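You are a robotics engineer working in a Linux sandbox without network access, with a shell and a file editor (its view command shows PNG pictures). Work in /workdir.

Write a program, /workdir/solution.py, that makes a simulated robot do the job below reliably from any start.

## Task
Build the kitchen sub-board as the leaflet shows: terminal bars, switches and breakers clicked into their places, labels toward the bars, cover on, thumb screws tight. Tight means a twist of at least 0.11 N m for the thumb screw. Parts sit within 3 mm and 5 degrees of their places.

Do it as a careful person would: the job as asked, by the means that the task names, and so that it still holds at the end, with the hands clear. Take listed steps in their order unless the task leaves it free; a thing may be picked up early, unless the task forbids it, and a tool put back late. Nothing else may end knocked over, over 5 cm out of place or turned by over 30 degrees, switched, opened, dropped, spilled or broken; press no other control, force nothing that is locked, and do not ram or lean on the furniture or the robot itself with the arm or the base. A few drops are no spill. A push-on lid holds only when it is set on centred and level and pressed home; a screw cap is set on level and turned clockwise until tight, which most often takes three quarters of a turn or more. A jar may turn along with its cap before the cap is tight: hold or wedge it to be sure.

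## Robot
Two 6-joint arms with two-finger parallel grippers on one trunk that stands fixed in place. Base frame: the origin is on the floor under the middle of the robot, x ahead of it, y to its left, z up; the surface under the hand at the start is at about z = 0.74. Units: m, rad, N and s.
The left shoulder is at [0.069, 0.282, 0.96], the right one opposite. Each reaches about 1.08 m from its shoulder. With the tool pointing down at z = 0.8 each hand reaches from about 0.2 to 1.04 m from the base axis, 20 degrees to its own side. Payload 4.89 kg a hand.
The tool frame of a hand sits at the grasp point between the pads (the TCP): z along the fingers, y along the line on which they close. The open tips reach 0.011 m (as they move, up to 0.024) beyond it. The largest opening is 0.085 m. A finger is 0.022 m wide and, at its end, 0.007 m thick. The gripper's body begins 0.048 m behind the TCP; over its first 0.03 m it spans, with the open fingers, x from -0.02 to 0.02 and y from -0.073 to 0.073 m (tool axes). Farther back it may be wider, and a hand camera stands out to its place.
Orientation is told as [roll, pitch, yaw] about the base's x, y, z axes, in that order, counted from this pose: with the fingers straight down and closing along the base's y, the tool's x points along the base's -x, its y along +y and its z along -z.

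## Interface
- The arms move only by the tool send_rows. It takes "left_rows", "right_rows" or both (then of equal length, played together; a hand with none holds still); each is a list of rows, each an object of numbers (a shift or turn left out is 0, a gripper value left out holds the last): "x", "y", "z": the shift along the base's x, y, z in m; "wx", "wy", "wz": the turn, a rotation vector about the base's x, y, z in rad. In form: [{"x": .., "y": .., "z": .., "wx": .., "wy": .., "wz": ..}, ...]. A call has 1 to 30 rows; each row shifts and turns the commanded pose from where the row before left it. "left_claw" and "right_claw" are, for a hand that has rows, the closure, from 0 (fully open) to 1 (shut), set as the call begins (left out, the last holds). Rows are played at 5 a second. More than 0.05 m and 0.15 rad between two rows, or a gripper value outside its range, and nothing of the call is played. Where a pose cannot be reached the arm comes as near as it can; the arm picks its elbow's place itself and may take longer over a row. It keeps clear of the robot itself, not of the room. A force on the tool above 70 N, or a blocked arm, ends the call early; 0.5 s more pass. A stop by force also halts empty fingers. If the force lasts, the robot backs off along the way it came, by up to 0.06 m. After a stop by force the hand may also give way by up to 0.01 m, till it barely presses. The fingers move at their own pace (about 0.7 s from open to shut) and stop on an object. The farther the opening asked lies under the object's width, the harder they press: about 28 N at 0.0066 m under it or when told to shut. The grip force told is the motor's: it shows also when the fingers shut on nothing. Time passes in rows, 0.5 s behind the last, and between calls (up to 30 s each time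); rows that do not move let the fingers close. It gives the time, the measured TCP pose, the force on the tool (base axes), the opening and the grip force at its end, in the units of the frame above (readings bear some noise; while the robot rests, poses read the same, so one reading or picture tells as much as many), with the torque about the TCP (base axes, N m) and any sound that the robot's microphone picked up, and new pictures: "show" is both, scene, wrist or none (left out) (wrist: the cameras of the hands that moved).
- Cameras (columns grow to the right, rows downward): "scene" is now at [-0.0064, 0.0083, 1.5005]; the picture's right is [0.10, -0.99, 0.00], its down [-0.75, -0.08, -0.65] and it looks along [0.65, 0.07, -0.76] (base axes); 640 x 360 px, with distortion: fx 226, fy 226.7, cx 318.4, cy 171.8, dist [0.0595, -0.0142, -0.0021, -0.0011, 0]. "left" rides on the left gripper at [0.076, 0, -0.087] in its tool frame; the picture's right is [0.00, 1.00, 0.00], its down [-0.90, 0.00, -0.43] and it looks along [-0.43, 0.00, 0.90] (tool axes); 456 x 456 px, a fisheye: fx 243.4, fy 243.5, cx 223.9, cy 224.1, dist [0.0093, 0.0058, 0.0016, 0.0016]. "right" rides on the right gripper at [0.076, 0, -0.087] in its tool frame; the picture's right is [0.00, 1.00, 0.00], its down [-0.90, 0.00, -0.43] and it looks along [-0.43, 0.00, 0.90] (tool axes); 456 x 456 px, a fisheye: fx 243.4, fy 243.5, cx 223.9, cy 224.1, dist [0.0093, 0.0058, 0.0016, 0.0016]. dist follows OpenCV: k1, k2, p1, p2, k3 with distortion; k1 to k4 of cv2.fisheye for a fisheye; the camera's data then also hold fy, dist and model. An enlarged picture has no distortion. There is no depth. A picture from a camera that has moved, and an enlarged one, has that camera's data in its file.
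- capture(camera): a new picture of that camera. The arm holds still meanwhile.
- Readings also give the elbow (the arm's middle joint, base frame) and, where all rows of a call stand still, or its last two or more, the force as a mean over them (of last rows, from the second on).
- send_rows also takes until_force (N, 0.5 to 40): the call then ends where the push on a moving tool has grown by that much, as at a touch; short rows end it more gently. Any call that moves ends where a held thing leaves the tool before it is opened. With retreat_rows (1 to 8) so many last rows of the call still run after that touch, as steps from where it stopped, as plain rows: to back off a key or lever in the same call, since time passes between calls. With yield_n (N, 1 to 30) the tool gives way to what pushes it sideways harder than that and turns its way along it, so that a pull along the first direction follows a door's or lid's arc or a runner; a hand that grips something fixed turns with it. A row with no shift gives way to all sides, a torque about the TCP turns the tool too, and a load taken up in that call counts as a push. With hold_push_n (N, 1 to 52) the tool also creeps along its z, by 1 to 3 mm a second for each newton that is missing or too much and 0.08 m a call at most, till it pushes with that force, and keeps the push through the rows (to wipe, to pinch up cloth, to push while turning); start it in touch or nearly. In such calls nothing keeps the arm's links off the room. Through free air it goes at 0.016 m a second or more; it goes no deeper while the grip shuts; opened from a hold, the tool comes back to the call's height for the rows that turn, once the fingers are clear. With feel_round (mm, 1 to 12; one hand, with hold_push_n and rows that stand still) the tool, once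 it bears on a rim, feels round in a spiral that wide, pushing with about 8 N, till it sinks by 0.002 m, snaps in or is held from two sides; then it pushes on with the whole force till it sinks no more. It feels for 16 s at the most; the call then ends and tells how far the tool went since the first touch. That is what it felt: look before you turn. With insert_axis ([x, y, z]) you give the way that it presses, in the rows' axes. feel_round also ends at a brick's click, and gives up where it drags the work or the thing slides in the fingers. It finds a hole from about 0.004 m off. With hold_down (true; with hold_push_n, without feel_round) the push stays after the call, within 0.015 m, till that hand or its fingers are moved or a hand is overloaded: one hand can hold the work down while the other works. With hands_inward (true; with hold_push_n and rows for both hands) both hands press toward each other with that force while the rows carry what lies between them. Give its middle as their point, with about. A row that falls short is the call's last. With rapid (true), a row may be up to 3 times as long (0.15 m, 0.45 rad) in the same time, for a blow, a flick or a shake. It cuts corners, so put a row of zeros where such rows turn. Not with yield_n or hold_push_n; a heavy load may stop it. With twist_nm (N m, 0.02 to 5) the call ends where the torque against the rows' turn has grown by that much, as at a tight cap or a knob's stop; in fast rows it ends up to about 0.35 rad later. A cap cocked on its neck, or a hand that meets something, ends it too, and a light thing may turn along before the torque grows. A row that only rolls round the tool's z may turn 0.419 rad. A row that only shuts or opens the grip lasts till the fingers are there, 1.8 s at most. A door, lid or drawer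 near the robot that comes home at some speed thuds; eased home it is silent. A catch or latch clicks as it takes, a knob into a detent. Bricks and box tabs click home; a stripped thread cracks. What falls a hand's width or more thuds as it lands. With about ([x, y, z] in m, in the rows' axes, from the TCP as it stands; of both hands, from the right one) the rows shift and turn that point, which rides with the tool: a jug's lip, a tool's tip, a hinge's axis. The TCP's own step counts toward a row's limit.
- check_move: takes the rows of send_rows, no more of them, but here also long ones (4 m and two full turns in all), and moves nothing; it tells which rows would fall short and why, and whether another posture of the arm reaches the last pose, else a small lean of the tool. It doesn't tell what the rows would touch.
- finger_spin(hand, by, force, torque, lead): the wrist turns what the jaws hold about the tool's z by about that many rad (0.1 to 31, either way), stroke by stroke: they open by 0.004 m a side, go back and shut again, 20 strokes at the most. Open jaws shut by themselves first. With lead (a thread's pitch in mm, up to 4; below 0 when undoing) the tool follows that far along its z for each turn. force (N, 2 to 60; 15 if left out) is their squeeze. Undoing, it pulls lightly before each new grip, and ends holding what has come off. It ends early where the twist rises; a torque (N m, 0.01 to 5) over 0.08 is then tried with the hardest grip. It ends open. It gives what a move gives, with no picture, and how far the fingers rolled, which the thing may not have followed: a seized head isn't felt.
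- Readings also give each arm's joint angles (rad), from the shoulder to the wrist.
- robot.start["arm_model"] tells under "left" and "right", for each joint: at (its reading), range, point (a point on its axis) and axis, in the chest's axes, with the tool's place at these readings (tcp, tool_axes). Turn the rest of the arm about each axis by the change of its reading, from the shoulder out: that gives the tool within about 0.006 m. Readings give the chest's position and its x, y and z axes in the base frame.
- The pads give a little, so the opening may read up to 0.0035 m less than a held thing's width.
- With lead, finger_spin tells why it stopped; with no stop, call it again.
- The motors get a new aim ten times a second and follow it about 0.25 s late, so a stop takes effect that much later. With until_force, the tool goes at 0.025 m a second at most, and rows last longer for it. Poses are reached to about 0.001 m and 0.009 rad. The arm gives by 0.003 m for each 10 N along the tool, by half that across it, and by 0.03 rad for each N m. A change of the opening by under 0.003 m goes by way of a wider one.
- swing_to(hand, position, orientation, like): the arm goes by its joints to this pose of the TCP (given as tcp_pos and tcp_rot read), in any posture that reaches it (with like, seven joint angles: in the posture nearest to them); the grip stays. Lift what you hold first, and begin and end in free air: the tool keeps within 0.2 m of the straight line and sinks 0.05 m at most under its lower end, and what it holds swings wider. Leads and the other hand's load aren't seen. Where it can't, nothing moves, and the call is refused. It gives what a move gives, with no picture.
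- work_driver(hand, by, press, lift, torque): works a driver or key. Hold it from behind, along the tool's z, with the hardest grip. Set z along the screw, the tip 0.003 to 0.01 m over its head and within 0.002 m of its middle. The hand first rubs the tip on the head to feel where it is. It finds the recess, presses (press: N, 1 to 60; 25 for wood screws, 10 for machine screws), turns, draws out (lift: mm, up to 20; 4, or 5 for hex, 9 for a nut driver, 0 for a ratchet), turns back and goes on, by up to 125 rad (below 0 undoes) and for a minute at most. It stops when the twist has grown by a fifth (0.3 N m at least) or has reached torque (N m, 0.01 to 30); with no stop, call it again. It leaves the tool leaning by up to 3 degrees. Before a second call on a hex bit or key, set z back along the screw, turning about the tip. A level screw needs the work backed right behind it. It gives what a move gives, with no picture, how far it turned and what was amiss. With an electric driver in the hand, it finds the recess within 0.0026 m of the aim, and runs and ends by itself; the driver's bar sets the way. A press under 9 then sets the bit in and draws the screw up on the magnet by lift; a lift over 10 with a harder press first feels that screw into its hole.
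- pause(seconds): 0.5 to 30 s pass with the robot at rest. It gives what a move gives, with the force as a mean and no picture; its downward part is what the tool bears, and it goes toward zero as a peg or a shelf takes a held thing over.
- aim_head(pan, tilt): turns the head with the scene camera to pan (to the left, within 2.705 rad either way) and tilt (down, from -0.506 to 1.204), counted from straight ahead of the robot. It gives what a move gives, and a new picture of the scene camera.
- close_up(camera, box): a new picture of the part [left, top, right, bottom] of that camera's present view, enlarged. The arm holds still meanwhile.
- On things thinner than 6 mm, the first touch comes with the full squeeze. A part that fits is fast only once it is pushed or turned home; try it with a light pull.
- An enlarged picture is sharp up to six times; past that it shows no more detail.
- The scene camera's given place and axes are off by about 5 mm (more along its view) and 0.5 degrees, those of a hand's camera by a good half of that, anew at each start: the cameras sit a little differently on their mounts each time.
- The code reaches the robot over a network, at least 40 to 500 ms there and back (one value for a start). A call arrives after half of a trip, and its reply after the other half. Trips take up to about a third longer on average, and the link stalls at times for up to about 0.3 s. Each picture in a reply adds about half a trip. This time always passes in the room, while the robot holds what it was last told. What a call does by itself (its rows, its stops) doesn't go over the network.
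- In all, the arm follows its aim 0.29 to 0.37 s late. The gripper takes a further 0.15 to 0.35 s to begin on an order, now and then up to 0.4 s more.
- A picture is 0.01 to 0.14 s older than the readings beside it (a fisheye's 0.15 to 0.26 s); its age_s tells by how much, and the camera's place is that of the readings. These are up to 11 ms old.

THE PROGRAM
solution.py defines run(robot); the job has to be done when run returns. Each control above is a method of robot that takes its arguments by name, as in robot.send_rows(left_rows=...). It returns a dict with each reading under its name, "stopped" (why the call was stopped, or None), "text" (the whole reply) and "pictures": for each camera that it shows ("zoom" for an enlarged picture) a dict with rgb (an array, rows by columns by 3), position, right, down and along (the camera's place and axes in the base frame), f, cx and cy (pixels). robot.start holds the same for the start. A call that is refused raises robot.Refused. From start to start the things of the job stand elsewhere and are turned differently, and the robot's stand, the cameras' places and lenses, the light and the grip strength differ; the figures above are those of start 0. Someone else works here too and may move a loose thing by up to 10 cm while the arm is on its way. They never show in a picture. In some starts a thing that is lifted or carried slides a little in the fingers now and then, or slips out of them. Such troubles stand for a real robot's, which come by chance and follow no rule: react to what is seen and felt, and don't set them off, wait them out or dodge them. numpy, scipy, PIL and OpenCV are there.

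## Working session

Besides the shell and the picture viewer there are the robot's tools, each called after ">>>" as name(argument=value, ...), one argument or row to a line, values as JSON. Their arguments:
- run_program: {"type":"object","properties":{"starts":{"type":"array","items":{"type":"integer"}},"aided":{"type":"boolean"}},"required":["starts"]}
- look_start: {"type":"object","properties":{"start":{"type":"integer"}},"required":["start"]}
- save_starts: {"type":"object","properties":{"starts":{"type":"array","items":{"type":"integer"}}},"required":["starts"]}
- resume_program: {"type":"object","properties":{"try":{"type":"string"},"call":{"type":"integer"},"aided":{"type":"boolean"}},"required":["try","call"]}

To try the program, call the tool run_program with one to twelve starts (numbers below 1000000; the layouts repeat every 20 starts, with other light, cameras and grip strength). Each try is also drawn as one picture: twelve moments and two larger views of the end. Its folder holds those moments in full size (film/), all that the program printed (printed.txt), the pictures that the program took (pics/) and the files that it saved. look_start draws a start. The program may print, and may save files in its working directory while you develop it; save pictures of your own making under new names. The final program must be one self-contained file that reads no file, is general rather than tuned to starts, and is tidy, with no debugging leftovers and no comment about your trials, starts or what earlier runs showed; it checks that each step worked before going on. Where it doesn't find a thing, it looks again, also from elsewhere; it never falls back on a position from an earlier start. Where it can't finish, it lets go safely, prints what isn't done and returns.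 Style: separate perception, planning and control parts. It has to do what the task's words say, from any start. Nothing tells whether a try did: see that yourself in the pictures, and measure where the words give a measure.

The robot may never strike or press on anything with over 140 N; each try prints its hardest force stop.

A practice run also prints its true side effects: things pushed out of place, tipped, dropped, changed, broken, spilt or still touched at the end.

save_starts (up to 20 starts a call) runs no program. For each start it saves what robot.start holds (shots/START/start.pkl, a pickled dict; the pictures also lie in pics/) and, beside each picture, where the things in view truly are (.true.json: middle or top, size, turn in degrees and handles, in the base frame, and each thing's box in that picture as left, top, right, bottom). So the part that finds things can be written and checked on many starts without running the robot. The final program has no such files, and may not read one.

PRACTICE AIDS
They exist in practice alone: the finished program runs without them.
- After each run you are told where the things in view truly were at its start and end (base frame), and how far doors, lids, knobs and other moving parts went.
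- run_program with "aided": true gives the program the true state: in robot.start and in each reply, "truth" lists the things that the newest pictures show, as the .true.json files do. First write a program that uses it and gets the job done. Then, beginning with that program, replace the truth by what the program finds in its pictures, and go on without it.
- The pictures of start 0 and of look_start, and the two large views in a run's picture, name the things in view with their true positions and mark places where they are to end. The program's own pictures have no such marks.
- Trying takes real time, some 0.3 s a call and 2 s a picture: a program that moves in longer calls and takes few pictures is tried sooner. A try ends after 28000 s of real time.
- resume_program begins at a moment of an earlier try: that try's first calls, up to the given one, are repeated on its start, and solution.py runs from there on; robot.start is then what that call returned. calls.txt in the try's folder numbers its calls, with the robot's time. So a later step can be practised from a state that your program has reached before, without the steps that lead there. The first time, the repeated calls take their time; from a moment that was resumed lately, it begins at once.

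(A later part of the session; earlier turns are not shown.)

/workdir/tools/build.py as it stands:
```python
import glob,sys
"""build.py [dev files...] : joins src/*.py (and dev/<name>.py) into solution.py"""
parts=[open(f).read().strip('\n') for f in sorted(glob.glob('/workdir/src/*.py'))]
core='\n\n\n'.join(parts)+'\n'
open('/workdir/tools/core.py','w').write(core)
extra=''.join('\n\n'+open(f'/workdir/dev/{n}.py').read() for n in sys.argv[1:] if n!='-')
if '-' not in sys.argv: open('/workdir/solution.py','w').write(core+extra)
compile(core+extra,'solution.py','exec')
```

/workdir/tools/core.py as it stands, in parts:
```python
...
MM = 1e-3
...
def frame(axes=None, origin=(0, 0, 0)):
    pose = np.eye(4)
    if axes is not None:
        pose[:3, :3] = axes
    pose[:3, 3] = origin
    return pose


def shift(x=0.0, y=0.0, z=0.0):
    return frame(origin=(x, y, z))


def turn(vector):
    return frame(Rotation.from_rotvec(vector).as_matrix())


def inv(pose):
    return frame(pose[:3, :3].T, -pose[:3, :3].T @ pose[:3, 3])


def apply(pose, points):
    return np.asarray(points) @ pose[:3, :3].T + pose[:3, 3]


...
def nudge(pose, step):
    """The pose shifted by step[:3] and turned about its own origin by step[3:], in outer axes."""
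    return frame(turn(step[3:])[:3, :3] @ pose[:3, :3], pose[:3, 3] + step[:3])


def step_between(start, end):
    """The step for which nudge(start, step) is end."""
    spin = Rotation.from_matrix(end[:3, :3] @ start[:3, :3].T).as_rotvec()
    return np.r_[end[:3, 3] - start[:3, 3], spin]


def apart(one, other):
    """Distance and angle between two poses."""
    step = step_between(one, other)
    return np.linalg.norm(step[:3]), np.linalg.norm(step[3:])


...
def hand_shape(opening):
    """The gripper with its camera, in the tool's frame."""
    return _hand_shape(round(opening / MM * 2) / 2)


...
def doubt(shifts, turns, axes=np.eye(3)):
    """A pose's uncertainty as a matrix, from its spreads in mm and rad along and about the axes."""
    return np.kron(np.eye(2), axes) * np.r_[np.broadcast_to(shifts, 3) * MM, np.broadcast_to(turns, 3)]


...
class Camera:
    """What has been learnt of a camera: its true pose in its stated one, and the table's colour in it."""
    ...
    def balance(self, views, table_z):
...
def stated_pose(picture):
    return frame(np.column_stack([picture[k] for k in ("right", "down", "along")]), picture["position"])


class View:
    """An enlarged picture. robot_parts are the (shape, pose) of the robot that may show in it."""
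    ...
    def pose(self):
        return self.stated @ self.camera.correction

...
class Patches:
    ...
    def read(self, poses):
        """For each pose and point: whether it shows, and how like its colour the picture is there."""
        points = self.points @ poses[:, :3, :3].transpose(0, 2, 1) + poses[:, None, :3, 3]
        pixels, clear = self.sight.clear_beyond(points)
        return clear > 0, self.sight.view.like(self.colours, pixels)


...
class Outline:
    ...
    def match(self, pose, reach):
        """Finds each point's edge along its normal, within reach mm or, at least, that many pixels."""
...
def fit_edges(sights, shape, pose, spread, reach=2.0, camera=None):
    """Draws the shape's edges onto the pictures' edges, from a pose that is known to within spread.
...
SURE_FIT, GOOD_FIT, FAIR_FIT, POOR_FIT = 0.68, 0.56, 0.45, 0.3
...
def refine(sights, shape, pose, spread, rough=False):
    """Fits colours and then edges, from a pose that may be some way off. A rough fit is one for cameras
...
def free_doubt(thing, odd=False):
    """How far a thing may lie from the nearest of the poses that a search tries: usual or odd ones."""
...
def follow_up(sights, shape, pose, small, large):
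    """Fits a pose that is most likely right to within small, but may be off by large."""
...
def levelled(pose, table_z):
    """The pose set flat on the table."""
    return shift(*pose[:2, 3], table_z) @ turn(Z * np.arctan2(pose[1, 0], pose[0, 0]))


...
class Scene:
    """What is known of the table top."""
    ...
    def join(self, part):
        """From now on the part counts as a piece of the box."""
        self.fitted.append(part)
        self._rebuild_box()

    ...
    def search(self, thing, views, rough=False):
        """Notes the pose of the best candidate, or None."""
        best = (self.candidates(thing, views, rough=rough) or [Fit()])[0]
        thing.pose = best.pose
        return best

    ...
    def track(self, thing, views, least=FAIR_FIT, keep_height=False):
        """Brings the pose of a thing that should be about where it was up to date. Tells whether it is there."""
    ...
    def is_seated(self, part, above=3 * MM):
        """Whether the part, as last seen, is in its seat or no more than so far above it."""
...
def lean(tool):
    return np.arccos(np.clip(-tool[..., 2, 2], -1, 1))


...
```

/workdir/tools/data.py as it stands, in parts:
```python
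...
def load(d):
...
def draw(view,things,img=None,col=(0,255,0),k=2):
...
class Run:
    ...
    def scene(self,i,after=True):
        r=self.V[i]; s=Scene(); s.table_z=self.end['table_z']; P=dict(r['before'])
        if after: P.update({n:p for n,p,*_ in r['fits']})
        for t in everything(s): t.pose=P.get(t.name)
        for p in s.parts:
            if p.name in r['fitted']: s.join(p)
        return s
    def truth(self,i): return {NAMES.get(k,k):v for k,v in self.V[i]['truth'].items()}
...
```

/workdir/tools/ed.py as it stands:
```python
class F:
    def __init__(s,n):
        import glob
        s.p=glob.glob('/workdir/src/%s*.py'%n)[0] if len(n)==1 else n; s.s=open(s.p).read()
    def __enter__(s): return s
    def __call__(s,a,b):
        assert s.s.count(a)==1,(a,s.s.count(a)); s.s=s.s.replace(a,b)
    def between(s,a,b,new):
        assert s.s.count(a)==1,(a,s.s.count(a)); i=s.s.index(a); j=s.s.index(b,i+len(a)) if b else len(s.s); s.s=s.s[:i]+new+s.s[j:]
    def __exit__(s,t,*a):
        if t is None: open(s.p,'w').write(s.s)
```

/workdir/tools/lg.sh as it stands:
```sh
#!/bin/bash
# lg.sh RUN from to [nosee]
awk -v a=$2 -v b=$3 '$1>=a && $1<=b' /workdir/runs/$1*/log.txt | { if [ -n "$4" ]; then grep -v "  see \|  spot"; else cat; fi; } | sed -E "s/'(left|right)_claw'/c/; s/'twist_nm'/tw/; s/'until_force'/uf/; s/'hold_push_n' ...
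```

```bash
cd /workdir/tools && cat > pics.py <<'EOF'
from data import *
import json,re
class Pics:
    def __init__(self,d):
        self.d=d='/workdir/runs/'+d; self.files=sorted(glob.glob(d+'/pics/*_zoom.png'),key=lambda p:int(p.split('/')[-1].split('_')[0])); self.log=open(d+'/log.txt').read().split('\n')
        self.cams={h:Camera() for h in('left','right')}
        self.mount=pickle.load(open('/workdir/tools/mount.pkl','rb'))
        cal=[l for l in self.log if ' cal True' in l]
        for k,h in enumerate(self.cams):
            self.cams[h].balance([self.view(i,h,85) for i in range(4*k,4*k+4)],0.74)
            self.cams[h].correction=nudge(frame(),np.array(re.search(r'\[(.*?)\]',cal[k]).group(1).split(),float)*1e-3)
    def state(self,i):
        h,w='left',85
        for l in self.log:
            m=re.match(r' *\d+ +\d+ +([lr]) \d+ .* w([\d.]+) ',l)
            if m: h,w={'l':'left','r':'right'}[m.group(1)],float(m.group(2))
            if ' v%d '%i in l: break
        return h,w
    def view(self,i,h=None,w=None):
        if h is None: h,w=self.state(i)
        j=json.load(open(self.files[i][:-3]+'json')); j['rgb']=cv2.imread(self.files[i])[...,::-1]
        return View(j,self.cams[h],[(hand_shape(w*MM),stated_pose(j)@inv(self.mount))])
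def boxpose(x,y,yaw,z=0.74): return shift(x*MM,y*MM,z)@turn(Z*np.radians(yaw))
def txt(f,shape,ref=None):
    m=apply(f.pose,shape.middle)
    if ref is not None: return 'e%.2f c%.2f s%.1f d%s'%(f.edges,f.colours,f.seen,np.round(np.r_[apply(inv(ref),m)-shape.middle,step_between(frame(),inv(ref)@f.pose)[3:]]*1e3,1))
    return 'e%.2f c%.2f s%.1f %s y%.2f'%(f.edges,f.colours,f.seen,m*1e3,np.degrees(np.arctan2(f.pose[1,0],f.pose[0,0])))
def sheet(ims,cols=2):
    ims=[cv2.resize(i,ims[0].shape[1::-1]) for i in ims]; ims+=[ims[0]*0]*(-len(ims)%cols)
    cv2.imwrite('/workdir/view/a.png',np.vstack([np.hstack(ims[j:j+cols]) for j in range(0,len(ims),cols)])[...,::-1])
EOF
cat > t3.py <<'EOF'
from data import *
R=Run('../runs/031_start803'); pickle.dump(R.end['mounts']['left'],open('mount.pkl','wb')); print(R.end['mounts'])
from pics import *
P=Pics('031_start804'); s=Scene(); s.table_z=0.7395
s.box.pose=boxpose(549.6,55.7,11.9,0.7396)
for p in s.parts[:10]: s.join(p)
ims=[draw(P.view(i),[s.box]) for i in (142,144)]
sheet(ims)
EOF
export OMP_NUM_THREADS=1 OPENBLAS_NUM_THREADS=1; python t3.py; ./lg.sh 031_start804 358 417 | grep -v "^[0-9]* [0-9]* [lr] "
```

```text
{'left': array([[-0.  , -0.9 , -0.43,  0.08],
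       [ 1.  , -0.  , -0.  , -0.  ],
       [ 0.  , -0.43,  0.9 , -0.09],
       [ 0.  ,  0.  ,  0.  ,  1.  ]]), 'right': array([[-0.  , -0.9 , -0.43,  0.08],
       [ 1.  , -0.  , -0.  ,  0.  ],
       [ 0.  , -0.43,  0.9 , -0.09],
       [ 0.  ,  0.  ,  0.  ,  1.  ]])}
358 884 see back box v123 e0.73 c0.68 s0.5 [552.1 58.2 774.9] y12.0 t0.0 | true d[0.1 0.2 -0.1] y12 t0
358 884 see first thu v123 e0.83 c0.78 s1.0 [460.5 24.8 819.1] y-17.9 t1.1 | true d[-0.5 -0.2 0.1] y-32 t0
358 884 JOIN first thumb screw [-0.7 0.5 0.9 -2.2 4.6 1.5]
358 884 == fitting the second thumb screw
365 895 see second th v*** e0.74 c0.71 s1.0 [717.0 197.6 748.7] y74.3 t89.9 | true d[0.0 0.6 -0.3] y-2 t90
365 895 plan left DOWN at [546 278 764] w18/32 tcp [21 0 22] z [-0.97 -0.00 0.26] lean 0.26/0.00 roll -1.5/0.0 5s
368 906 see second th v127 e0.80 c0.72 s1.0 [716.7 197.5 748.7] y73.9 t89.9 | true d[-0.3 0.5 -0.3] y-2 t90
370 909 see second th v128 e0.92 c0.83 s1.0 [716.4 197.2 748.7] y73.6 t89.9 | true d[-0.6 0.2 -0.3] y-2 t90
374 916 SET_DOWN 
376 918 see second th v129 e0.80 c0.79 s1.0 [716.3 197.3 872.8] y158.6 t89.9 | true d[-0.7 -0.7 -1.2] y-2 t90
376 918 held True [-0.1 -0.0 -0.3] [-0 -0 -0]
380 929 FIND second thumb screw
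387 940 spot second th [565 275] v130-132 e0.75 c0.57 s1.0 [556.3 278.0 758.8] y35.4 t90.1 | true d[-0.7 -0.0 0.8] y90 t90 1s
393 950 spot second th [556 278] v133-135 e0.84 c0.57 s1.0 [556.4 277.9 757.7] y33.1 t90.0 | true d[-0.6 -0.1 -0.3] y90 t90 1s
393 950 see second th v****** e0.80 c0.57 s1.0 [556.3 278.0 758.3] y54.5 t90.0 | true d[-0.7 -0.0 0.3] y90 t90
399 960 see second th v*** e0.88 c0.57 s1.0 [556.2 278.1 758.6] y90.8 t90.0 | true d[-0.8 0.1 0.6] y90 t90
399 960 plan left seat w18/32 tcp [19 0 36] z [-0.71 -0.00 -0.71] lean 0.79/0.79 roll 0.0/-1.9 2s
402 969 see second th v139 e0.84 c0.53 s1.0 [556.3 278.1 758.6] y79.8 t90.0 | true d[-0.7 0.1 0.6] y90 t90
404 971 see second th v140 e0.92 c0.54 s1.0 [556.4 278.0 758.6] y77.5 t90.0 | true d[-0.6 -0.0 0.6] y90 t90
411 986 see second th v141 e0.75 c0.66 s1.0 [647.5 62.5 880.8] y72.0 t0.8 | true d[-0.5 0.5 -0.2] y55 t1
411 986 held True [0.0 0.1 0.0] [2 -0 -2]
412 986 see back box v142 e0.57 c0.66 s0.9 [551.0 57.3 775.2] y11.9 t0.0 | true d[-1.0 -0.7 0.2] y12 t0
415 992 see second th v143 e0.81 c0.67 s1.0 [647.3 63.3 832.7] y72.0 t1.2 | true d[-0.7 0.3 -0.3] y55 t1
415 992 held True [-0.0 0.0 -0.0] [1 -0 -1]
416 992 see back box v144 e0.59 c0.66 s0.5 [549.6 55.7 775.1] y11.9 t0.0 | true d[-2.4 -2.3 0.1] y12 t0
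```

View /workdir/view/a.png

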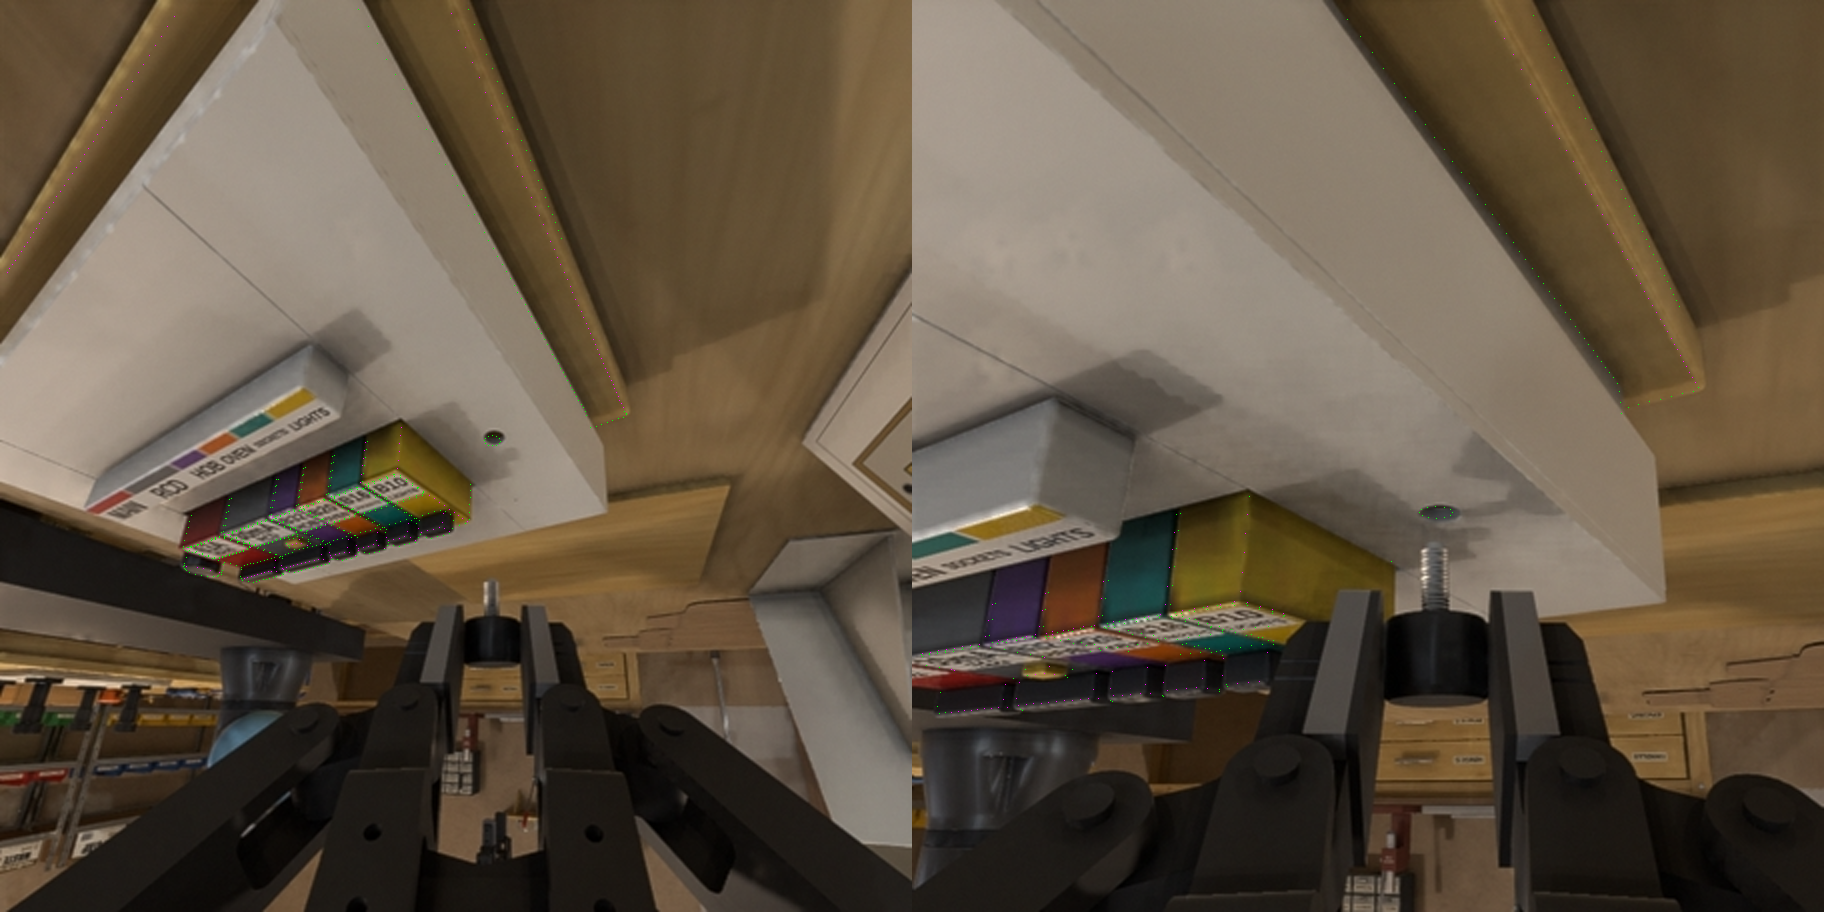

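```bash
cd /workdir/tools && cat > t4.py <<'EOF'
from data import *
runs=sys.argv[2:]
VAR={'old':doubt((1.5,1.5,0.8),(0.002,0.002,0.01)),'a':doubt((0.3,0.3,0.3),(0.001,0.001,0.002)),'b':doubt((0.15,0.15,0.15),(0.0003,0.0003,0.001)),'c':doubt((0.08,0.08,0.08),(0.0003,0.0003,0.0005)),'d':doubt((0.15,0.15,0.04),(0.0003,0.0003,0.001))}
out=[]
for d in runs:
    R=Run('../runs/'+d); cur={k:None for k in VAR}
    for i,r in enumerate(R.V):
        if i<22 or not any(f[0]=='back box' for f in r['fits']) or r['f']<=0: continue
        T=R.truth(i).get('back box')
        if not T: continue
        s=R.scene(i,False); v=R.view(i)
        if r['load'] is None and abs(r['opening']-0.085)<0.002: continue
        sights=s.sights([v],s.box); row=dict(run=d,i=i,load=r['load'],nf=len(r['fitted']),true=T[0]['centre'],yaw=T[0]['yaw'],lean=lean(r['tool']))
        for k,sp in VAR.items():
            if cur[k] is None or apart(cur[k],s.box.pose)[0]>3.5*MM: cur[k]=s.box.pose
            f=fit_edges(sights,s.box.shape,levelled(cur[k],s.table_z),sp,reach=1.5); cur[k]=f.pose
            row[k]=(f.pose,f.edges,f.colours)
        out.append(row)
pickle.dump(out,open(sys.argv[1],'wb'))
EOF
export OMP_NUM_THREADS=1 OPENBLAS_NUM_THREADS=1; time (python t4.py b1.pkl 031_start803 031_start813 031_start816 028_start708 028_start710 028_start711 028_start714 & python t4.py b2.pkl 028_start718 028_start719 026_start606 026_start618 022_start520 022_start532 022_start535; wait)
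cat > t5.py <<'EOF'
from data import *
D=pickle.load(open('b1.pkl','rb'))+pickle.load(open('b2.pkl','rb'))
keys=[k for k in D[0] if isinstance(D[0][k],tuple)]
def cls(r): 
    l=r['load'] or 'none'
    return 'cover' if l=='cover' else 'screw' if 'screw' in l else 'bar' if 'bar' in l else ('none+c' if r['nf']>8 else 'none') if l=='none' else 'switch'
yaw=lambda P:np.arctan2(P[1,0],P[0,0])
for c in ('bar','switch','cover','screw','none','none+c'):
    rows=[r for r in D if cls(r)==c]; print(c,len(rows))
    for k in keys:
        e=np.array([apply(r[k][0],(0,0,0.0355))-r['true'] for r in rows])*1e3
        ref=[np.median([ (yaw(q['old'][0])-yaw(r[k][0])+np.pi)%(2*np.pi)-np.pi for q in D if q['run']==r['run'] and abs(q['i']-r['i'])<25]) for r in rows]
        n=np.hypot(*e[:,:2].T); print('  ',k,'rms %.2f p95 %.2f max %.1f z %.2f yaw rms %.1f max %.1f  e %.2f'%(np.sqrt((n**2).mean()),np.percentile(n,95),n.max(),e[:,2].std(),np.std(ref)*1e3,np.abs(ref).max()*1e3,np.mean([r[k][1] for r in rows])))
EOF
python t5.py
```

```text
bar 56
   old rms 0.97 p95 1.45 max 1.6 z 0.51 yaw rms 2.0 max 7.8  e 0.84
   a rms 0.93 p95 1.36 max 1.8 z 0.33 yaw rms 2.0 max 7.5  e 0.81
   b rms 0.86 p95 1.31 max 1.4 z 0.25 yaw rms 2.0 max 7.1  e 0.73
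   c rms 0.82 p95 1.34 max 1.4 z 0.24 yaw rms 2.1 max 7.3  e 0.61
   d rms 0.87 p95 1.31 max 1.4 z 0.24 yaw rms 2.0 max 7.1  e 0.71
switch 172
   old rms 0.92 p95 1.37 max 1.9 z 0.31 yaw rms 1.1 max 6.4  e 0.78
   a rms 0.91 p95 1.36 max 1.6 z 0.28 yaw rms 0.7 max 3.3  e 0.78
   b rms 0.96 p95 1.64 max 2.1 z 0.26 yaw rms 0.7 max 2.8  e 0.73
   c rms 0.92 p95 1.51 max 1.9 z 0.24 yaw rms 1.4 max 4.7  e 0.71
   d rms 0.96 p95 1.64 max 2.1 z 0.24 yaw rms 0.8 max 2.8  e 0.73
cover 52
   old rms 1.15 p95 1.92 max 2.0 z 0.34 yaw rms 2.6 max 6.4  e 0.71
   a rms 1.02 p95 1.82 max 1.9 z 0.26 yaw rms 1.8 max 5.9  e 0.65
   b rms 1.07 p95 1.87 max 1.9 z 0.25 yaw rms 1.8 max 7.5  e 0.54
   c rms 1.04 p95 1.86 max 1.9 z 0.24 yaw rms 1.9 max 7.0  e 0.49
   d rms 1.07 p95 1.87 max 1.9 z 0.23 yaw rms 1.9 max 7.5  e 0.53
screw 70
   old rms 1.75 p95 2.89 max 3.5 z 0.38 yaw rms 3.6 max 14.7  e 0.60
   a rms 1.14 p95 1.82 max 3.0 z 0.28 yaw rms 1.4 max 4.8  e 0.57
   b rms 1.07 p95 1.84 max 3.2 z 0.26 yaw rms 2.1 max 8.5  e 0.50
   c rms 1.01 p95 1.86 max 3.2 z 0.25 yaw rms 2.5 max 8.1  e 0.45
   d rms 1.06 p95 1.85 max 3.2 z 0.25 yaw rms 2.2 max 8.6  e 0.50
none 126
   old rms 0.96 p95 1.46 max 2.4 z 0.43 yaw rms 1.4 max 9.3  e 0.79
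   a rms 0.92 p95 1.41 max 2.0 z 0.33 yaw rms 1.4 max 8.7  e 0.78
   b rms 0.96 p95 1.54 max 2.0 z 0.27 yaw rms 1.3 max 7.3  e 0.73
   c rms 0.91 p95 1.51 max 1.9 z 0.25 yaw rms 1.7 max 7.2  e 0.68
   d rms 0.96 p95 1.55 max 2.0 z 0.25 yaw rms 1.3 max 7.3  e 0.72
none+c 84
   old rms 1.50 p95 2.90 max 3.3 z 0.43 yaw rms 3.0 max 13.1  e 0.68
   a rms 1.21 p95 2.14 max 2.9 z 0.30 yaw rms 1.4 max 4.1  e 0.65
   b rms 1.18 p95 2.15 max 3.2 z 0.25 yaw rms 2.3 max 8.5  e 0.55
   c rms 1.13 p95 2.36 max 3.2 z 0.24 yaw rms 2.7 max 8.1  e 0.47
   d rms 1.18 p95 2.15 max 3.2 z 0.24 yaw rms 2.3 max 8.6  e 0.55
real	3m21.665s
user	6m19.498s
sys	0m13.142s
```

```bash
cd /workdir/tools && cat > t6.py <<'EOF'
from data import *
for d in sorted(glob.glob('../runs/0[23]*/log.pkl')):
    L=pickle.load(open(d,'rb'))
    if not isinstance(L,dict): continue
    o=[]
    for r in L['views']:
        if r['load']=='cover':
            for n,p,e,c in r['fits']:
                if n=='cover':
                    h=inv(p)@r['tool']; R0=np.round(h[:3,:3]); w=Rotation.from_matrix(h[:3,:3]@R0.T).as_rotvec()
                    o.append('(%.1f|%d %d %d)'%(h[1,3]*1e3-37.05+w[0]*17,*np.round(w*1e3)))
    if o: print(d[8:-8],*o[:7])
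EOF
python t6.py
```

```text
022_start520 (0.8|3 0 -1) (0.9|1 2 -1) (0.6|5 0 -1) (0.8|1 0 -1)
022_start522 (1.8|-1 2 1) (2.1|-5 2 1)
022_start526 (0.3|-1 5 0) (0.4|0 2 0)
022_start529 (0.9|2 -3 -1) (1.0|2 -6 -2)
022_start532 (0.7|6 3 0) (1.0|3 4 -2) (1.0|4 3 -2) (1.0|5 1 -2) (1.1|3 0 -2) (1.1|3 0 -2)
022_start533 (0.9|9 1 3) (1.2|6 3 1) (1.3|4 8 1) (1.4|3 6 0)
022_start535 (-0.1|2 3 0) (-0.0|0 5 0) (-0.0|0 3 0) (0.0|0 4 0) (-0.1|1 3 0)
022_start536 (0.9|1 6 -4) (1.2|1 -1 -2)
022_start537 (1.8|-2 6 -1) (1.9|-3 1 0) (1.9|-1 -1 0)
023_start526 (0.3|5 8 0) (0.6|4 4 1) (0.6|0 3 3) (0.6|0 2 2) (0.7|-1 1 2) (0.5|5 9 -1) (0.7|4 6 1)
023_start533 (0.5|13 -1 4) (1.0|8 -1 2) (1.1|4 -4 1) (1.2|2 -6 1) (0.7|5 3 5) (1.0|1 2 3)
023_start536 (0.7|3 7 -1) (1.2|2 -2 1) (0.8|4 3 3) (0.9|3 3 3) (0.8|-2 -1 2) (1.0|-3 -1 2) (0.7|4 6 0)
026_start606 (0.2|5 -1 -1) (0.2|5 -2 0)
026_start613 (0.4|1 7 2) (0.5|2 8 1) (0.5|3 10 1)
026_start618 (0.4|5 4 -3) (1.1|-1 3 0)
028_start708 (0.5|0 1 0) (0.4|1 2 0) (0.4|2 2 0)
028_start710 (0.4|4 -3 1) (0.4|4 -6 0)
028_start711 (0.7|2 1 -2) (0.7|3 -1 -2) (0.8|2 -1 -1) (0.8|2 -1 -2) (0.9|1 -4 -1) (0.9|2 -1 -1)
028_start714 (1.1|4 6 2) (1.2|5 5 2) (1.2|3 5 1) (1.2|2 6 1)
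028_start718 (0.6|-4 -10 1) (0.7|-5 -7 3) (0.7|-3 -8 3)
028_start719 (0.6|3 -2 4) (0.7|2 -1 3) (0.7|0 -8 2) (0.7|1 -2 2)
029_start705 (0.8|6 -2 3) (1.2|-1 1 2) (0.9|5 3 -3) (1.6|-1 1 -1) (1.0|2 3 0) (1.5|-2 2 2) (0.8|7 2 -3)
029_start718 (0.4|-2 2 -1) (0.6|-4 3 0) (0.6|-4 3 1) (0.7|-2 -15 2) (0.6|0 -37 2) (0.6|4 -43 1) (0.6|7 -57 4)
031_start803 (-0.2|-2 0 -1) (-0.2|-2 -1 0)
031_start813 (-0.3|-9 1 2) (-0.7|-5 1 2) (-0.8|-1 3 3) (-0.8|0 3 2) (-0.8|1 3 2) (-0.8|3 5 3) (-0.7|3 7 1)
031_start816 (0.7|7 -1 -3) (1.3|2 -5 0)
```

```bash
cd /workdir && tools/lg.sh 018_start303 372 428 | grep -E "see|TRY|hp" | cut -c1-125; sed -n 298,308p src_019/g_job.py; grep -n -A5 "def jiggle" src_019/f_control.py
```

```text
372 908 see cover v4 e0.82 c0.43 s0.8 [630.8 -29.0 829.9] y-111.1 t1.5 | true d[0.8 -0.0 -0.1] y-111 t1
373 908 see back box v5 e0.64 c0.68 s0.3 [629.4 -29.0 774.8] y-111.2 t0.0 | true d[0.4 2.0 -0.2] y-111 t0
375 912 see cover v6 e0.81 c0.44 s0.8 [631.0 -28.9 829.5] y-111.2 t1.9 | true d[1.0 0.1 0.5] y-111 t1
376 912 see back box v7 e0.64 c0.67 s0.3 [629.5 -29.0 774.9] y-111.2 t0.0 | true d[0.5 2.0 -0.1] y-111 t0
378 924 l 30 {hp: 1.5} [665.0 -43.4 861.8] F [-0 0 0] w14.0 g24 
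379 930 l 30 {hp: 1.5} [664.9 -43.5 861.8] F [0 -0 1] w14.0 g23 
379 930 TRY (1.2, 1.5, 6) (0, 0, 0) [-0.9 0.0 21.3][-0 -5 1] [-0.8 0.0 21.3][1 -5 1]
381 932 see cover v8 e0.79 c0.43 s0.8 [630.0 -27.4 828.4] y-111.0 t2.2 | true d[1.0 0.6 0.4] y-111 t1
382 932 see back box v9 e0.65 c0.68 s0.2 [629.0 -29.7 775.0] y-111.2 t0.0 | true d[-0.0 1.3 0.0] y-111 t0
384 944 l 30 {hp: 1.5} [662.8 -46.4 855.8] F [1 -1 -2] w14.0 g23 
385 950 l 30 {hp: 1.5} [662.6 -47.3 841.3] F [0 0 -0] w14.0 g23 
385 950 TRY (1.2, 1.5, 6) (1.2, 0, 0) [1.4 -0.7 15.1][1 4 -1] [2.3 -0.8 1.0][-6 4 -1]
387 954 see cover v10 e0.73 c0.42 s0.8 [627.5 -30.4 828.4] y-111.3 t2.5 | true d[0.5 0.6 0.4] y-111 t0
388 954 see back box v11 e0.66 c0.64 s0.3 [628.5 -30.9 774.9] y-111.1 t0.0 | true d[-0.5 0.1 -0.1] y-111 t0
390 965 l 30 {hp: 1.5} [663.8 -45.6 862.0] F [1 -1 -0] w14.0 g23 
391 972 l 30 {hp: 1.5} [663.7 -44.4 862.3] F [1 -0 -2] w14.0 g22 
391 972 TRY (1.2, 1.5, 6) (-1.2, 0, 0) [-1.0 -0.5 22.0][4 -2 -2] [-2.2 -1.0 22.3][4 2 -1]
393 974 see cover v12 e0.75 c0.42 s0.8 [628.6 -30.1 828.1] y-111.2 t2.7 | true d[0.6 -0.1 0.1] y-111 t0
394 974 see back box v13 e0.67 c0.61 s0.3 [628.2 -31.5 774.9] y-111.2 t0.1 | true d[-0.8 -0.5 -0.1] y-111 t0
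396 986 l 30 {hp: 1.5} [664.3 -47.9 852.2] F [-1 2 -2] w14.0 g23 
397 993 l 30 {hp: 1.5} [664.2 -48.0 841.9] F [0 1 -2] w14.0 g22 
397 993 TRY (1.2, 1.5, 6) (0, 1.2, 0) [0.6 1.0 12.0][-0 -3 -1] [0.6 1.0 1.7][-0 0 -1]
399 996 see cover v14 e0.78 c0.42 s0.8 [629.6 -33.6 826.7] y-111.3 t2.9 | true d[0.6 0.4 0.7] y-111 t1
400 996 see back box v15 e0.54 c0.64 s0.3 [629.0 -30.2 774.8] y-111.1 t0.0 | true d[-0.0 1.8 -0.2] y-111 t0
402 1008 l 30 {hp: 1.5} [663.6 -46.7 847.1] F [0 0 -2] w14.0 g23 
403 1015 l 30 {hp: 1.5} [663.5 -46.6 841.3] F [0 0 -2] w14.0 g23 
403 1015 TRY (1.2, 1.5, 6) (0, -1.2, 0) [0.9 -0.3 6.9][-2 2 2] [0.9 -0.5 1.2][-4 2 2]
405 1018 see cover v16 e0.79 c0.38 s0.8 [629.2 -31.0 828.7] y-111.1 t3.1 | true d[0.2 -0.0 0.7] y-111 t0
406 1018 see back box v17 e0.60 c0.66 s0.3 [628.3 -31.4 775.0] y-111.0 t0.0 | true d[-0.7 -0.4 0.0] y-111 t0
408 1030 l 30 {hp: 1.5} [663.3 -46.7 849.1] F [-1 0 0] w14.0 g23 
409 1037 l 30 {hp: 1.5} [663.5 -47.1 841.8] F [1 1 -2] w14.0 g23 
409 1037 TRY (1.2, 1.5, 6) (0, 0, 8) [0.2 -0.1 8.5][-4 -1 7] [0.4 0.4 0.9][1 -3 4]
411 1040 see cover v18 e0.80 c0.40 s0.8 [630.1 -31.6 828.6] y-110.7 t3.2 | true d[1.1 0.4 0.6] y-111 t1
412 1040 see back box v19 e0.65 c0.66 s0.3 [628.8 -31.9 776.0] y-111.0 t0.1 | true d[-0.2 0.1 1.0] y-111 t0
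414 1052 l 30 {hp: 1.5} [664.3 -47.0 850.5] F [-0 -1 -2] w14.0 g23 
415 1059 l 30 {hp: 1.5} [664.2 -47.0 841.4] F [-0 -1 0] w14.0 g22 
415 1059 TRY (1.2, 1.5, 6) (0, 0, -8) [-0.6 0.3 8.8][-2 -1 -5] [-0.7 0.1 -0.2][-4 3 -5]
417 1063 see cover v20 e0.77 c0.38 s0.8 [630.1 -31.2 829.1] y-111.2 t3.4 | true d[1.1 0.8 0.1] y-111 t0
418 1063 see back box v21 e0.59 c0.63 s0.3 [629.3 -29.8 775.0] y-111.2 t0.0 | true d[0.3 2.2 -0.0] y-111 t0
420 1074 l 30 {hp: 1.5} [665.3 -44.9 862.4] F [-2 0 -1] w14.0 g23 
421 1081 l 30 {hp: 1.5} [665.4 -44.5 862.0] F [0 0 2] w14.0 g23 
421 1081 TRY (1.2, 1.5, 6) (-1, 1, 5) [-0.8 0.9 21.7][0 -2 -1] [-1.0 0.8 21.4][-2 -4 1]
423 1083 see cover v22 e0.80 c0.40 s0.8 [630.7 -29.5 828.5] y-111.2 t3.6 | true d[0.7 0.5 0.5] y-111 t1
424 1083 see back box v23 e0.58 c0.62 s0.3 [629.9 -30.7 777.6] y-111.0 t0.1 | true d[0.9 1.3 2.6] y-111 t0
426 1094 l 30 {hp: 1.5} [663.0 -47.2 848.8] F [-1 0 -2] w14.0 g23 
427 1101 l 30 {hp: 1.5} [663.2 -47.6 841.6] F [-0 0 -1] w14.0 g23 
427 1101 TRY (1.2, 1.5, 6) (1, -1, -5) [1.6 -1.2 5.4][-0 5 -1] [1.8 -0.9 -1.7][-2 5 -2]

    @staticmethod
    def ease_in(hand, z):
        """Lowers the hand to the height z, jiggling the load once it is guided. Tells whether it got there."""
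        hand.press(z, hand.load.push)
        for _ in range(3):
            if 2.5 * MM < hand.pose[2, 3] - z < hand.load.mouth:
                hand.jiggle()
        return hand.pose[2, 3] - z <= 2.5 * MM

    def fit(self, part, shunned):
108:    def jiggle(self):
109-        """Lets the load sink under a light push while the hand draws small circles."""
110-        circles = [shift(*apply(turn(Z * k * np.pi / 3), X * 1.2 * MM)) @ self.aim for k in range(23)]
111-        self._play([*circles, self.aim], 0, hold_push_n=1.5)
112-
113-    def spread(self, opening):
```

```bash
cd /workdir && for d in runs/022* runs/023* runs/026* runs/028* runs/029* runs/031*; do o=$(awk '/fitting the cover/,/JOIN cover/' $d/log.txt | grep "pressed" | awk '{gsub(/\[/,"",$5); if ($4<18) printf "<%s,%s>", $5,$6; else if (n++<3) printf "(%s,%s)", $5,$6}'); [ -n "$o" ] && echo "${d#runs/0??_start} $o"; done; echo; cat > tools/t7.py <<'EOF'
import glob,re,collections
C=collections.Counter()
for f in sorted(glob.glob('/workdir/runs/0[23]*/log.txt')):
    what=None;seq=None
    for l in open(f):
        if '== ' in l: what='cover' if 'cover' in l else 'screw'
        m=re.search(r'\[[-\d.]+ [-\d.]+ ([\d.]+)\] F',l)
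        if 'pressed' in l and not seq: d=float(l.split()[3]); z0=z-d; seq=[round(d)]
        if m:
            z=float(m.group(1))
            if 'hold_push' in l and seq: seq.append(round(z-z0))
        if ' push ' in l or '!!' in l:
            if seq and len(seq)>2: print(f[14:-8],what,seq)
            if seq and len(seq)==2: C[what]+=1
            seq=None
print(C)
EOF
python tools/t7.py
```

```text
520 (0.7,-0.5)(0.1,0.8)<-0.8,-0.0>
522 <-0.5,0.1>
523 (-0.1,0.1)(1.2,-0.3)(-0.9,0.4)<-0.5,0.6>
524 (-0.5,-0.1)(1.3,-0.4)<-1.0,0.1>
526 <-0.2,0.7>
527 (1.0,1.2)(-0.9,-0.9)(-0.0,0.9)<1.8,0.5>
529 <0.5,-0.3>
532 (0.0,-0.0)(0.4,0.3)(-1.0,-0.5)<-0.0,-0.5>
533 (-0.3,-0.6)(-0.0,0.2)<-0.5,-0.1>
535 (-0.4,-0.5)(0.6,0.3)(-0.5,-0.4)<0.6,0.7>
536 <0.0,0.3>
537 (0.6,1.4)<0.6,-0.7>
526 <0.3,-1.3><-1.5,0.3><0.2,-0.1>
533 <0.5,0.3><0.6,-0.0>
536 <0.3,-0.1><-0.1,-0.6><-0.1,0.1><0.1,0.1>
601 (0.6,-1.3)<0.8,-0.1>
606 <1.2,0.3>
613 (-0.7,-0.2)<0.3,0.4>
618 <-0.4,0.4>
619 (-0.3,0.1)(1.1,0.4)(-1.2,-0.6)<0.6,0.5>
701 (0.4,-0.4)<0.4,0.8>
705 (-0.6,-0.7)<0.4,0.3>
708 (-0.1,-0.6)<0.4,0.4>
710 <-0.2,0.3>
711 (-0.1,0.0)(1.5,0.2)(-0.8,0.2)<0.1,0.2>
714 (0.6,-1.6)(0.7,1.0)<-1.2,-0.2>
718 (1.0,-1.4)<0.3,0.9>
719 (0.1,-0.4)(1.3,-0.2)<-1.2,0.2>
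705 <-0.1,-0.7><-0.1,-1.2><-0.7,-0.1><0.7,-0.5>
718 <-0.5,0.5><0.0,0.3><-0.9,1.1><1.0,0.9><-0.3,-0.7><0.7,-0.5><2.1,0.4><-1.5,-0.4><0.9,0.2><0.6,-0.3>
800 (0.2,-0.1)(1.4,-0.1)(-1.3,0.2)<0.1,0.6>
801 <0.5,-0.4>
802 <0.6,0.1>
803 <-0.9,0.6>
804 <-0.2,0.0>
805 (-0.9,-2.3)(0.1,1.5)(-0.3,-0.3)<0.2,0.9>
807 (1.1,-0.5)<-0.4,0.1>
809 (0.7,0.3)(0.9,-0.5)(-0.7,0.1)<-1.3,1.2>
812 (0.4,-0.4)(0.5,0.3)(-0.8,-0.5)<0.2,0.1>
813 (0.6,-0.2)(0.6,-0.5)(-0.6,0.3)<-0.3,-0.1>
816 <-1.2,1.2>
818 (-0.2,-1.1)(2.1,-0.2)(-1.2,-0.1)<0.1,1.9>

022_start523 screw [4, 3, 1]
022_start524 screw [6, 3, 2]
022_start527 cover [14, 7, 1]
022_start532 cover [8, 5, 0]
022_start532 screw [6, 5, 5, 2]
022_start532 screw [7, 6, 6, 6]
022_start535 screw [6, 5, 5, 5]
022_start535 screw [6, 4, 0]
028_start701 cover [13, 4, 1]
028_start705 screw [6, 6, 6, 6]
028_start705 screw [6, 5, 5, 5]
028_start705 screw [5, 5, 5, 5]
028_start705 screw [5, 5, 5, 5]
028_start705 screw [5, 5, 5, 5]
028_start705 screw [5, 5, 4, 5]
028_start705 screw [4, 4, 4, 4]
028_start705 screw [4, 4, 4, 4]
028_start705 screw [4, 4, 4, 4]
028_start705 screw [4, 4, 4, 4]
028_start705 screw [4, 4, 4, 4]
028_start705 screw [4, 4, 4, 4]
028_start705 screw [4, 4, 4, 4]
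028_start705 screw [4, 4, 4, 4]
028_start705 screw [4, 4, 4, 4]
028_start705 screw [4, 4, 4, 4]
028_start705 screw [4, 4, 4, 3]
028_start705 screw [6, 6, 5, 2]
028_start711 screw [4, 4, -1]
028_start714 cover [13, 3, 0]
028_start718 screw [6, 5, 0]
028_start719 screw [6, 5, 5, 5]
028_start719 screw [4, 5, 2]
029_start718 cover [6, 6, 6, 5]
029_start718 cover [7, 6, 6, 5]
029_start718 cover [7, 3, 3, 3]
029_start718 cover [9, 7, 6, 6]
029_start718 cover [6, 6, 5, 4]
029_start718 cover [9, 6, 5, 5]
029_start718 cover [8, 6, 6, 5]
031_start802 screw [3, 3, 3, 3]
031_start803 screw [6, 5, 5, 5]
031_start803 screw [6, 6, 5, 6]
031_start803 screw [6, 5, 5, 0]
031_start813 screw [7, 5, 0]
031_start813 screw [7, 7, 7, 7]
031_start813 screw [5, 5, 1]
031_start816 screw [5, 4, 4, 4]
031_start816 screw [5, 3, -1]
Counter({'screw': 28, 'cover': 20})
```

```bash
cd /workdir && cat > tools/e1.py <<'EOF'
from ed import F
with F('c') as r:
    r('''    return frame(np.column_stack([picture[k] for k in ("right", "down", "along")]), picture["position"])
''','''    axes = Rotation.from_matrix(np.column_stack([picture[k] for k in ("right", "down", "along")]))
    return frame(axes.as_matrix(), picture["position"])
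''')
with F('d') as r:
    r('''def follow_up(sights, shape, pose, small, large):
    """Fits a pose that is most likely right to within small, but may be off by large."""
    fit = fit_edges(sights, shape, pose, small, reach=1.5)
    for factor in (0.5, 1.5):
        if fit.merit < SURE_FIT:
            other = refine(sights, shape, pose, factor * large)
            fit = other if other.merit > fit.merit + 0.03 else fit
''','''def follow_up(sights, shape, pose, small, large, lead=0.03):
    """Fits a pose that is most likely right to within small, but may be off by large.
    A fit that is farther off has to be better by the lead."""
    fit = fit_edges(sights, shape, pose, small, reach=1.5)
    for factor in (0.5, 1.5):
        if fit.merit < SURE_FIT:
            other = refine(sights, shape, pose, factor * large)
            fit = other if other.merit > fit.merit + lead else fit
''')
    r('''        if thing is self.box:
            pose, small = levelled(thing.pose, self.table_z), doubt((1.5, 1.5, 0.8), (0.002, 0.002, 0.01))
            large = doubt((6, 6, 0.8), (0.002, 0.002, 0.05))
        else:
            pose, large = thing.pose, free_doubt(thing)
            large[2, 2] *= 0.03 if keep_height else 1
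            small = np.minimum(doubt(1, 0.02), large)
        fit = follow_up(sights, thing.shape, pose, small, large)
''','''        if thing is self.box:
            small, large = doubt(0.4, (0.001, 0.001, 0.002)), doubt((6, 6, 0.8), (0.002, 0.002, 0.05))
            fit = follow_up(sights, thing.shape, levelled(thing.pose, self.table_z), small, large, lead=0.08)
        else:
            large = free_doubt(thing)
            large[2, 2] *= 0.03 if keep_height else 1
            fit = follow_up(sights, thing.shape, thing.pose, np.minimum(doubt(1, 0.02), large), large)
''')
EOF
PYTHONPATH=tools python tools/e1.py && python tools/build.py - && cd tools && cat > t3.py <<'EOF'
from pics import *
import core
last={}
_f=core.follow_up
def fu(*a,**k):
    last['f']=f=_f(*a,**k); return f
core.follow_up=fu
P=Pics('031_start804'); s=Scene(); s.table_z=0.739
s.box.pose=ref=boxpose(552.1,58.2,12.0,0.7394)
for p in s.parts[:10]: s.join(p)
for i in range(142,172,2):
    ok=s.track(s.box,[P.view(i)]); print(i,ok,txt(last['f'],s.box.shape,ref))
for dx in (2,3,5):
  for dirn in (X,-X,Y,-Y):
    s.box.pose=ref@shift(*dirn*dx*MM); o=[]
    for i in (142,144): ok=s.track(s.box,[P.view(i)]); o.append(txt(last['f'],s.box.shape,ref))
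    print(dx*dirn,o[-1])
P=Pics('031_start801'); s=Scene(); s.table_z=0.7395
s.box.pose=boxpose(607.9,66.3,26.4,0.7402); b=s.parts[0]; ref=s.box.pose@b.seat
for kh in (False,True):
    b.pose=shift(z=1*MM)@ref; ok=s.track(b,[P.view(37)],keep_height=kh); print(kh,ok,s.is_seated(b),txt(last['f'],b.shape,ref))
ims=[draw(P.view(37),[b])]
b.pose=ref; ims.append(draw(P.view(48),[b])); sheet(ims)
EOF
export OMP_NUM_THREADS=1 OPENBLAS_NUM_THREADS=1; python t3.py
```

```text
142 True e0.46 c0.67 s0.9 d[-0.4 -0.5  0.4 -0.2 -0.2 -0.5]
144 True e0.46 c0.64 s0.5 d[-0.3 -0.3 -0.1 -0.  -0.1 -0.2]
146 True e0.53 c0.63 s0.4 d[-0.3 -0.1 -0.4 -0.  -0.  -0. ]
148 True e0.54 c0.62 s0.4 d[-0.3 -0.  -0.3  0.  -0.   0.5]
150 True e0.55 c0.59 s0.4 d[-0.3  0.1 -0.3 -0.   0.   0.6]
152 True e0.57 c0.61 s0.5 d[-0.3  0.1 -0.4  0.  -0.1  0.6]
154 True e0.50 c0.68 s0.5 d[-0.2  0.1 -0.2  0.  -0.   0.8]
156 True e0.57 c0.63 s0.5 d[-0.2  0.2 -0.4 -0.  -0.2  0.7]
158 True e0.52 c0.62 s0.5 d[-0.1  0.1 -0.3  0.   0.1  1. ]
160 True e0.52 c0.65 s0.5 d[-0.1  0.1 -0.2  0.   0.   1.4]
162 True e0.58 c0.62 s0.4 d[-0.2  0.2 -0.2  0.   0.   1.6]
164 True e0.56 c0.63 s0.4 d[-0.2  0.1 -0.1 -0.   0.   1.7]
166 True e0.65 c0.60 s0.5 d[-0.3  0.2 -0.4 -0.  -0.1  1.9]
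168 True e0.62 c0.63 s0.5 d[-0.6  0.3 -0.3 -0.1 -0.2  1.6]
170 True e0.65 c0.65 s0.5 d[-0.6  0.5 -0.3 -0.  -0.2  1.6]
[2. 0. 0.] e0.55 c0.65 s0.5 d[-0.5  0.5 -0.4  0.1 -0.1  2.4]
[-2. -0. -0.] e0.64 c0.65 s0.5 d[-1.9 -0.7  0.3 -0.  -0.1 -1.1]
[0. 2. 0.] e0.58 c0.65 s0.5 d[-0.4  0.6 -0.4  0.1 -0.   2.2]
[-0. -2. -0.] e0.49 c0.64 s0.5 d[-0.7  0.4 -0.4  0.1 -0.1  2. ]
[3. 0. 0.] e0.55 c0.65 s0.5 d[-0.5  0.5 -0.4  0.1 -0.1  2.5]
[-3. -0. -0.] e0.58 c0.65 s0.5 d[-2.9 -1.   0.3  0.  -0.1 -0.3]
[0. 3. 0.] e0.56 c0.65 s0.5 d[-0.5  0.6 -0.4  0.1 -0.1  2.1]
[-0. -3. -0.] e0.56 c0.65 s0.5 d[-0.5  0.6 -0.4  0.1 -0.1  2.4]
[5. 0. 0.] e0.56 c0.65 s0.5 d[-0.5  0.6 -0.4  0.1 -0.1  2. ]
[-5. -0. -0.] e0.52 c0.67 s0.4 d[-4.4 -1.   0.3  0.   0.1  0.1]
[0. 5. 0.] e0.58 c0.65 s0.5 d[-0.4  0.6 -0.4  0.1 -0.   1.7]
[-0. -5. -0.] e0.58 c0.65 s0.5 d[-0.4  0.6 -0.4  0.1 -0.   2.4]
False True False e0.83 c0.54 s1.0 d[-2.2 -0.2  3.7  0.  38.6  7.3]
True True True e0.80 c0.47 s1.0 d[-0.1  0.   1.   6.1  4.   4.3]
```

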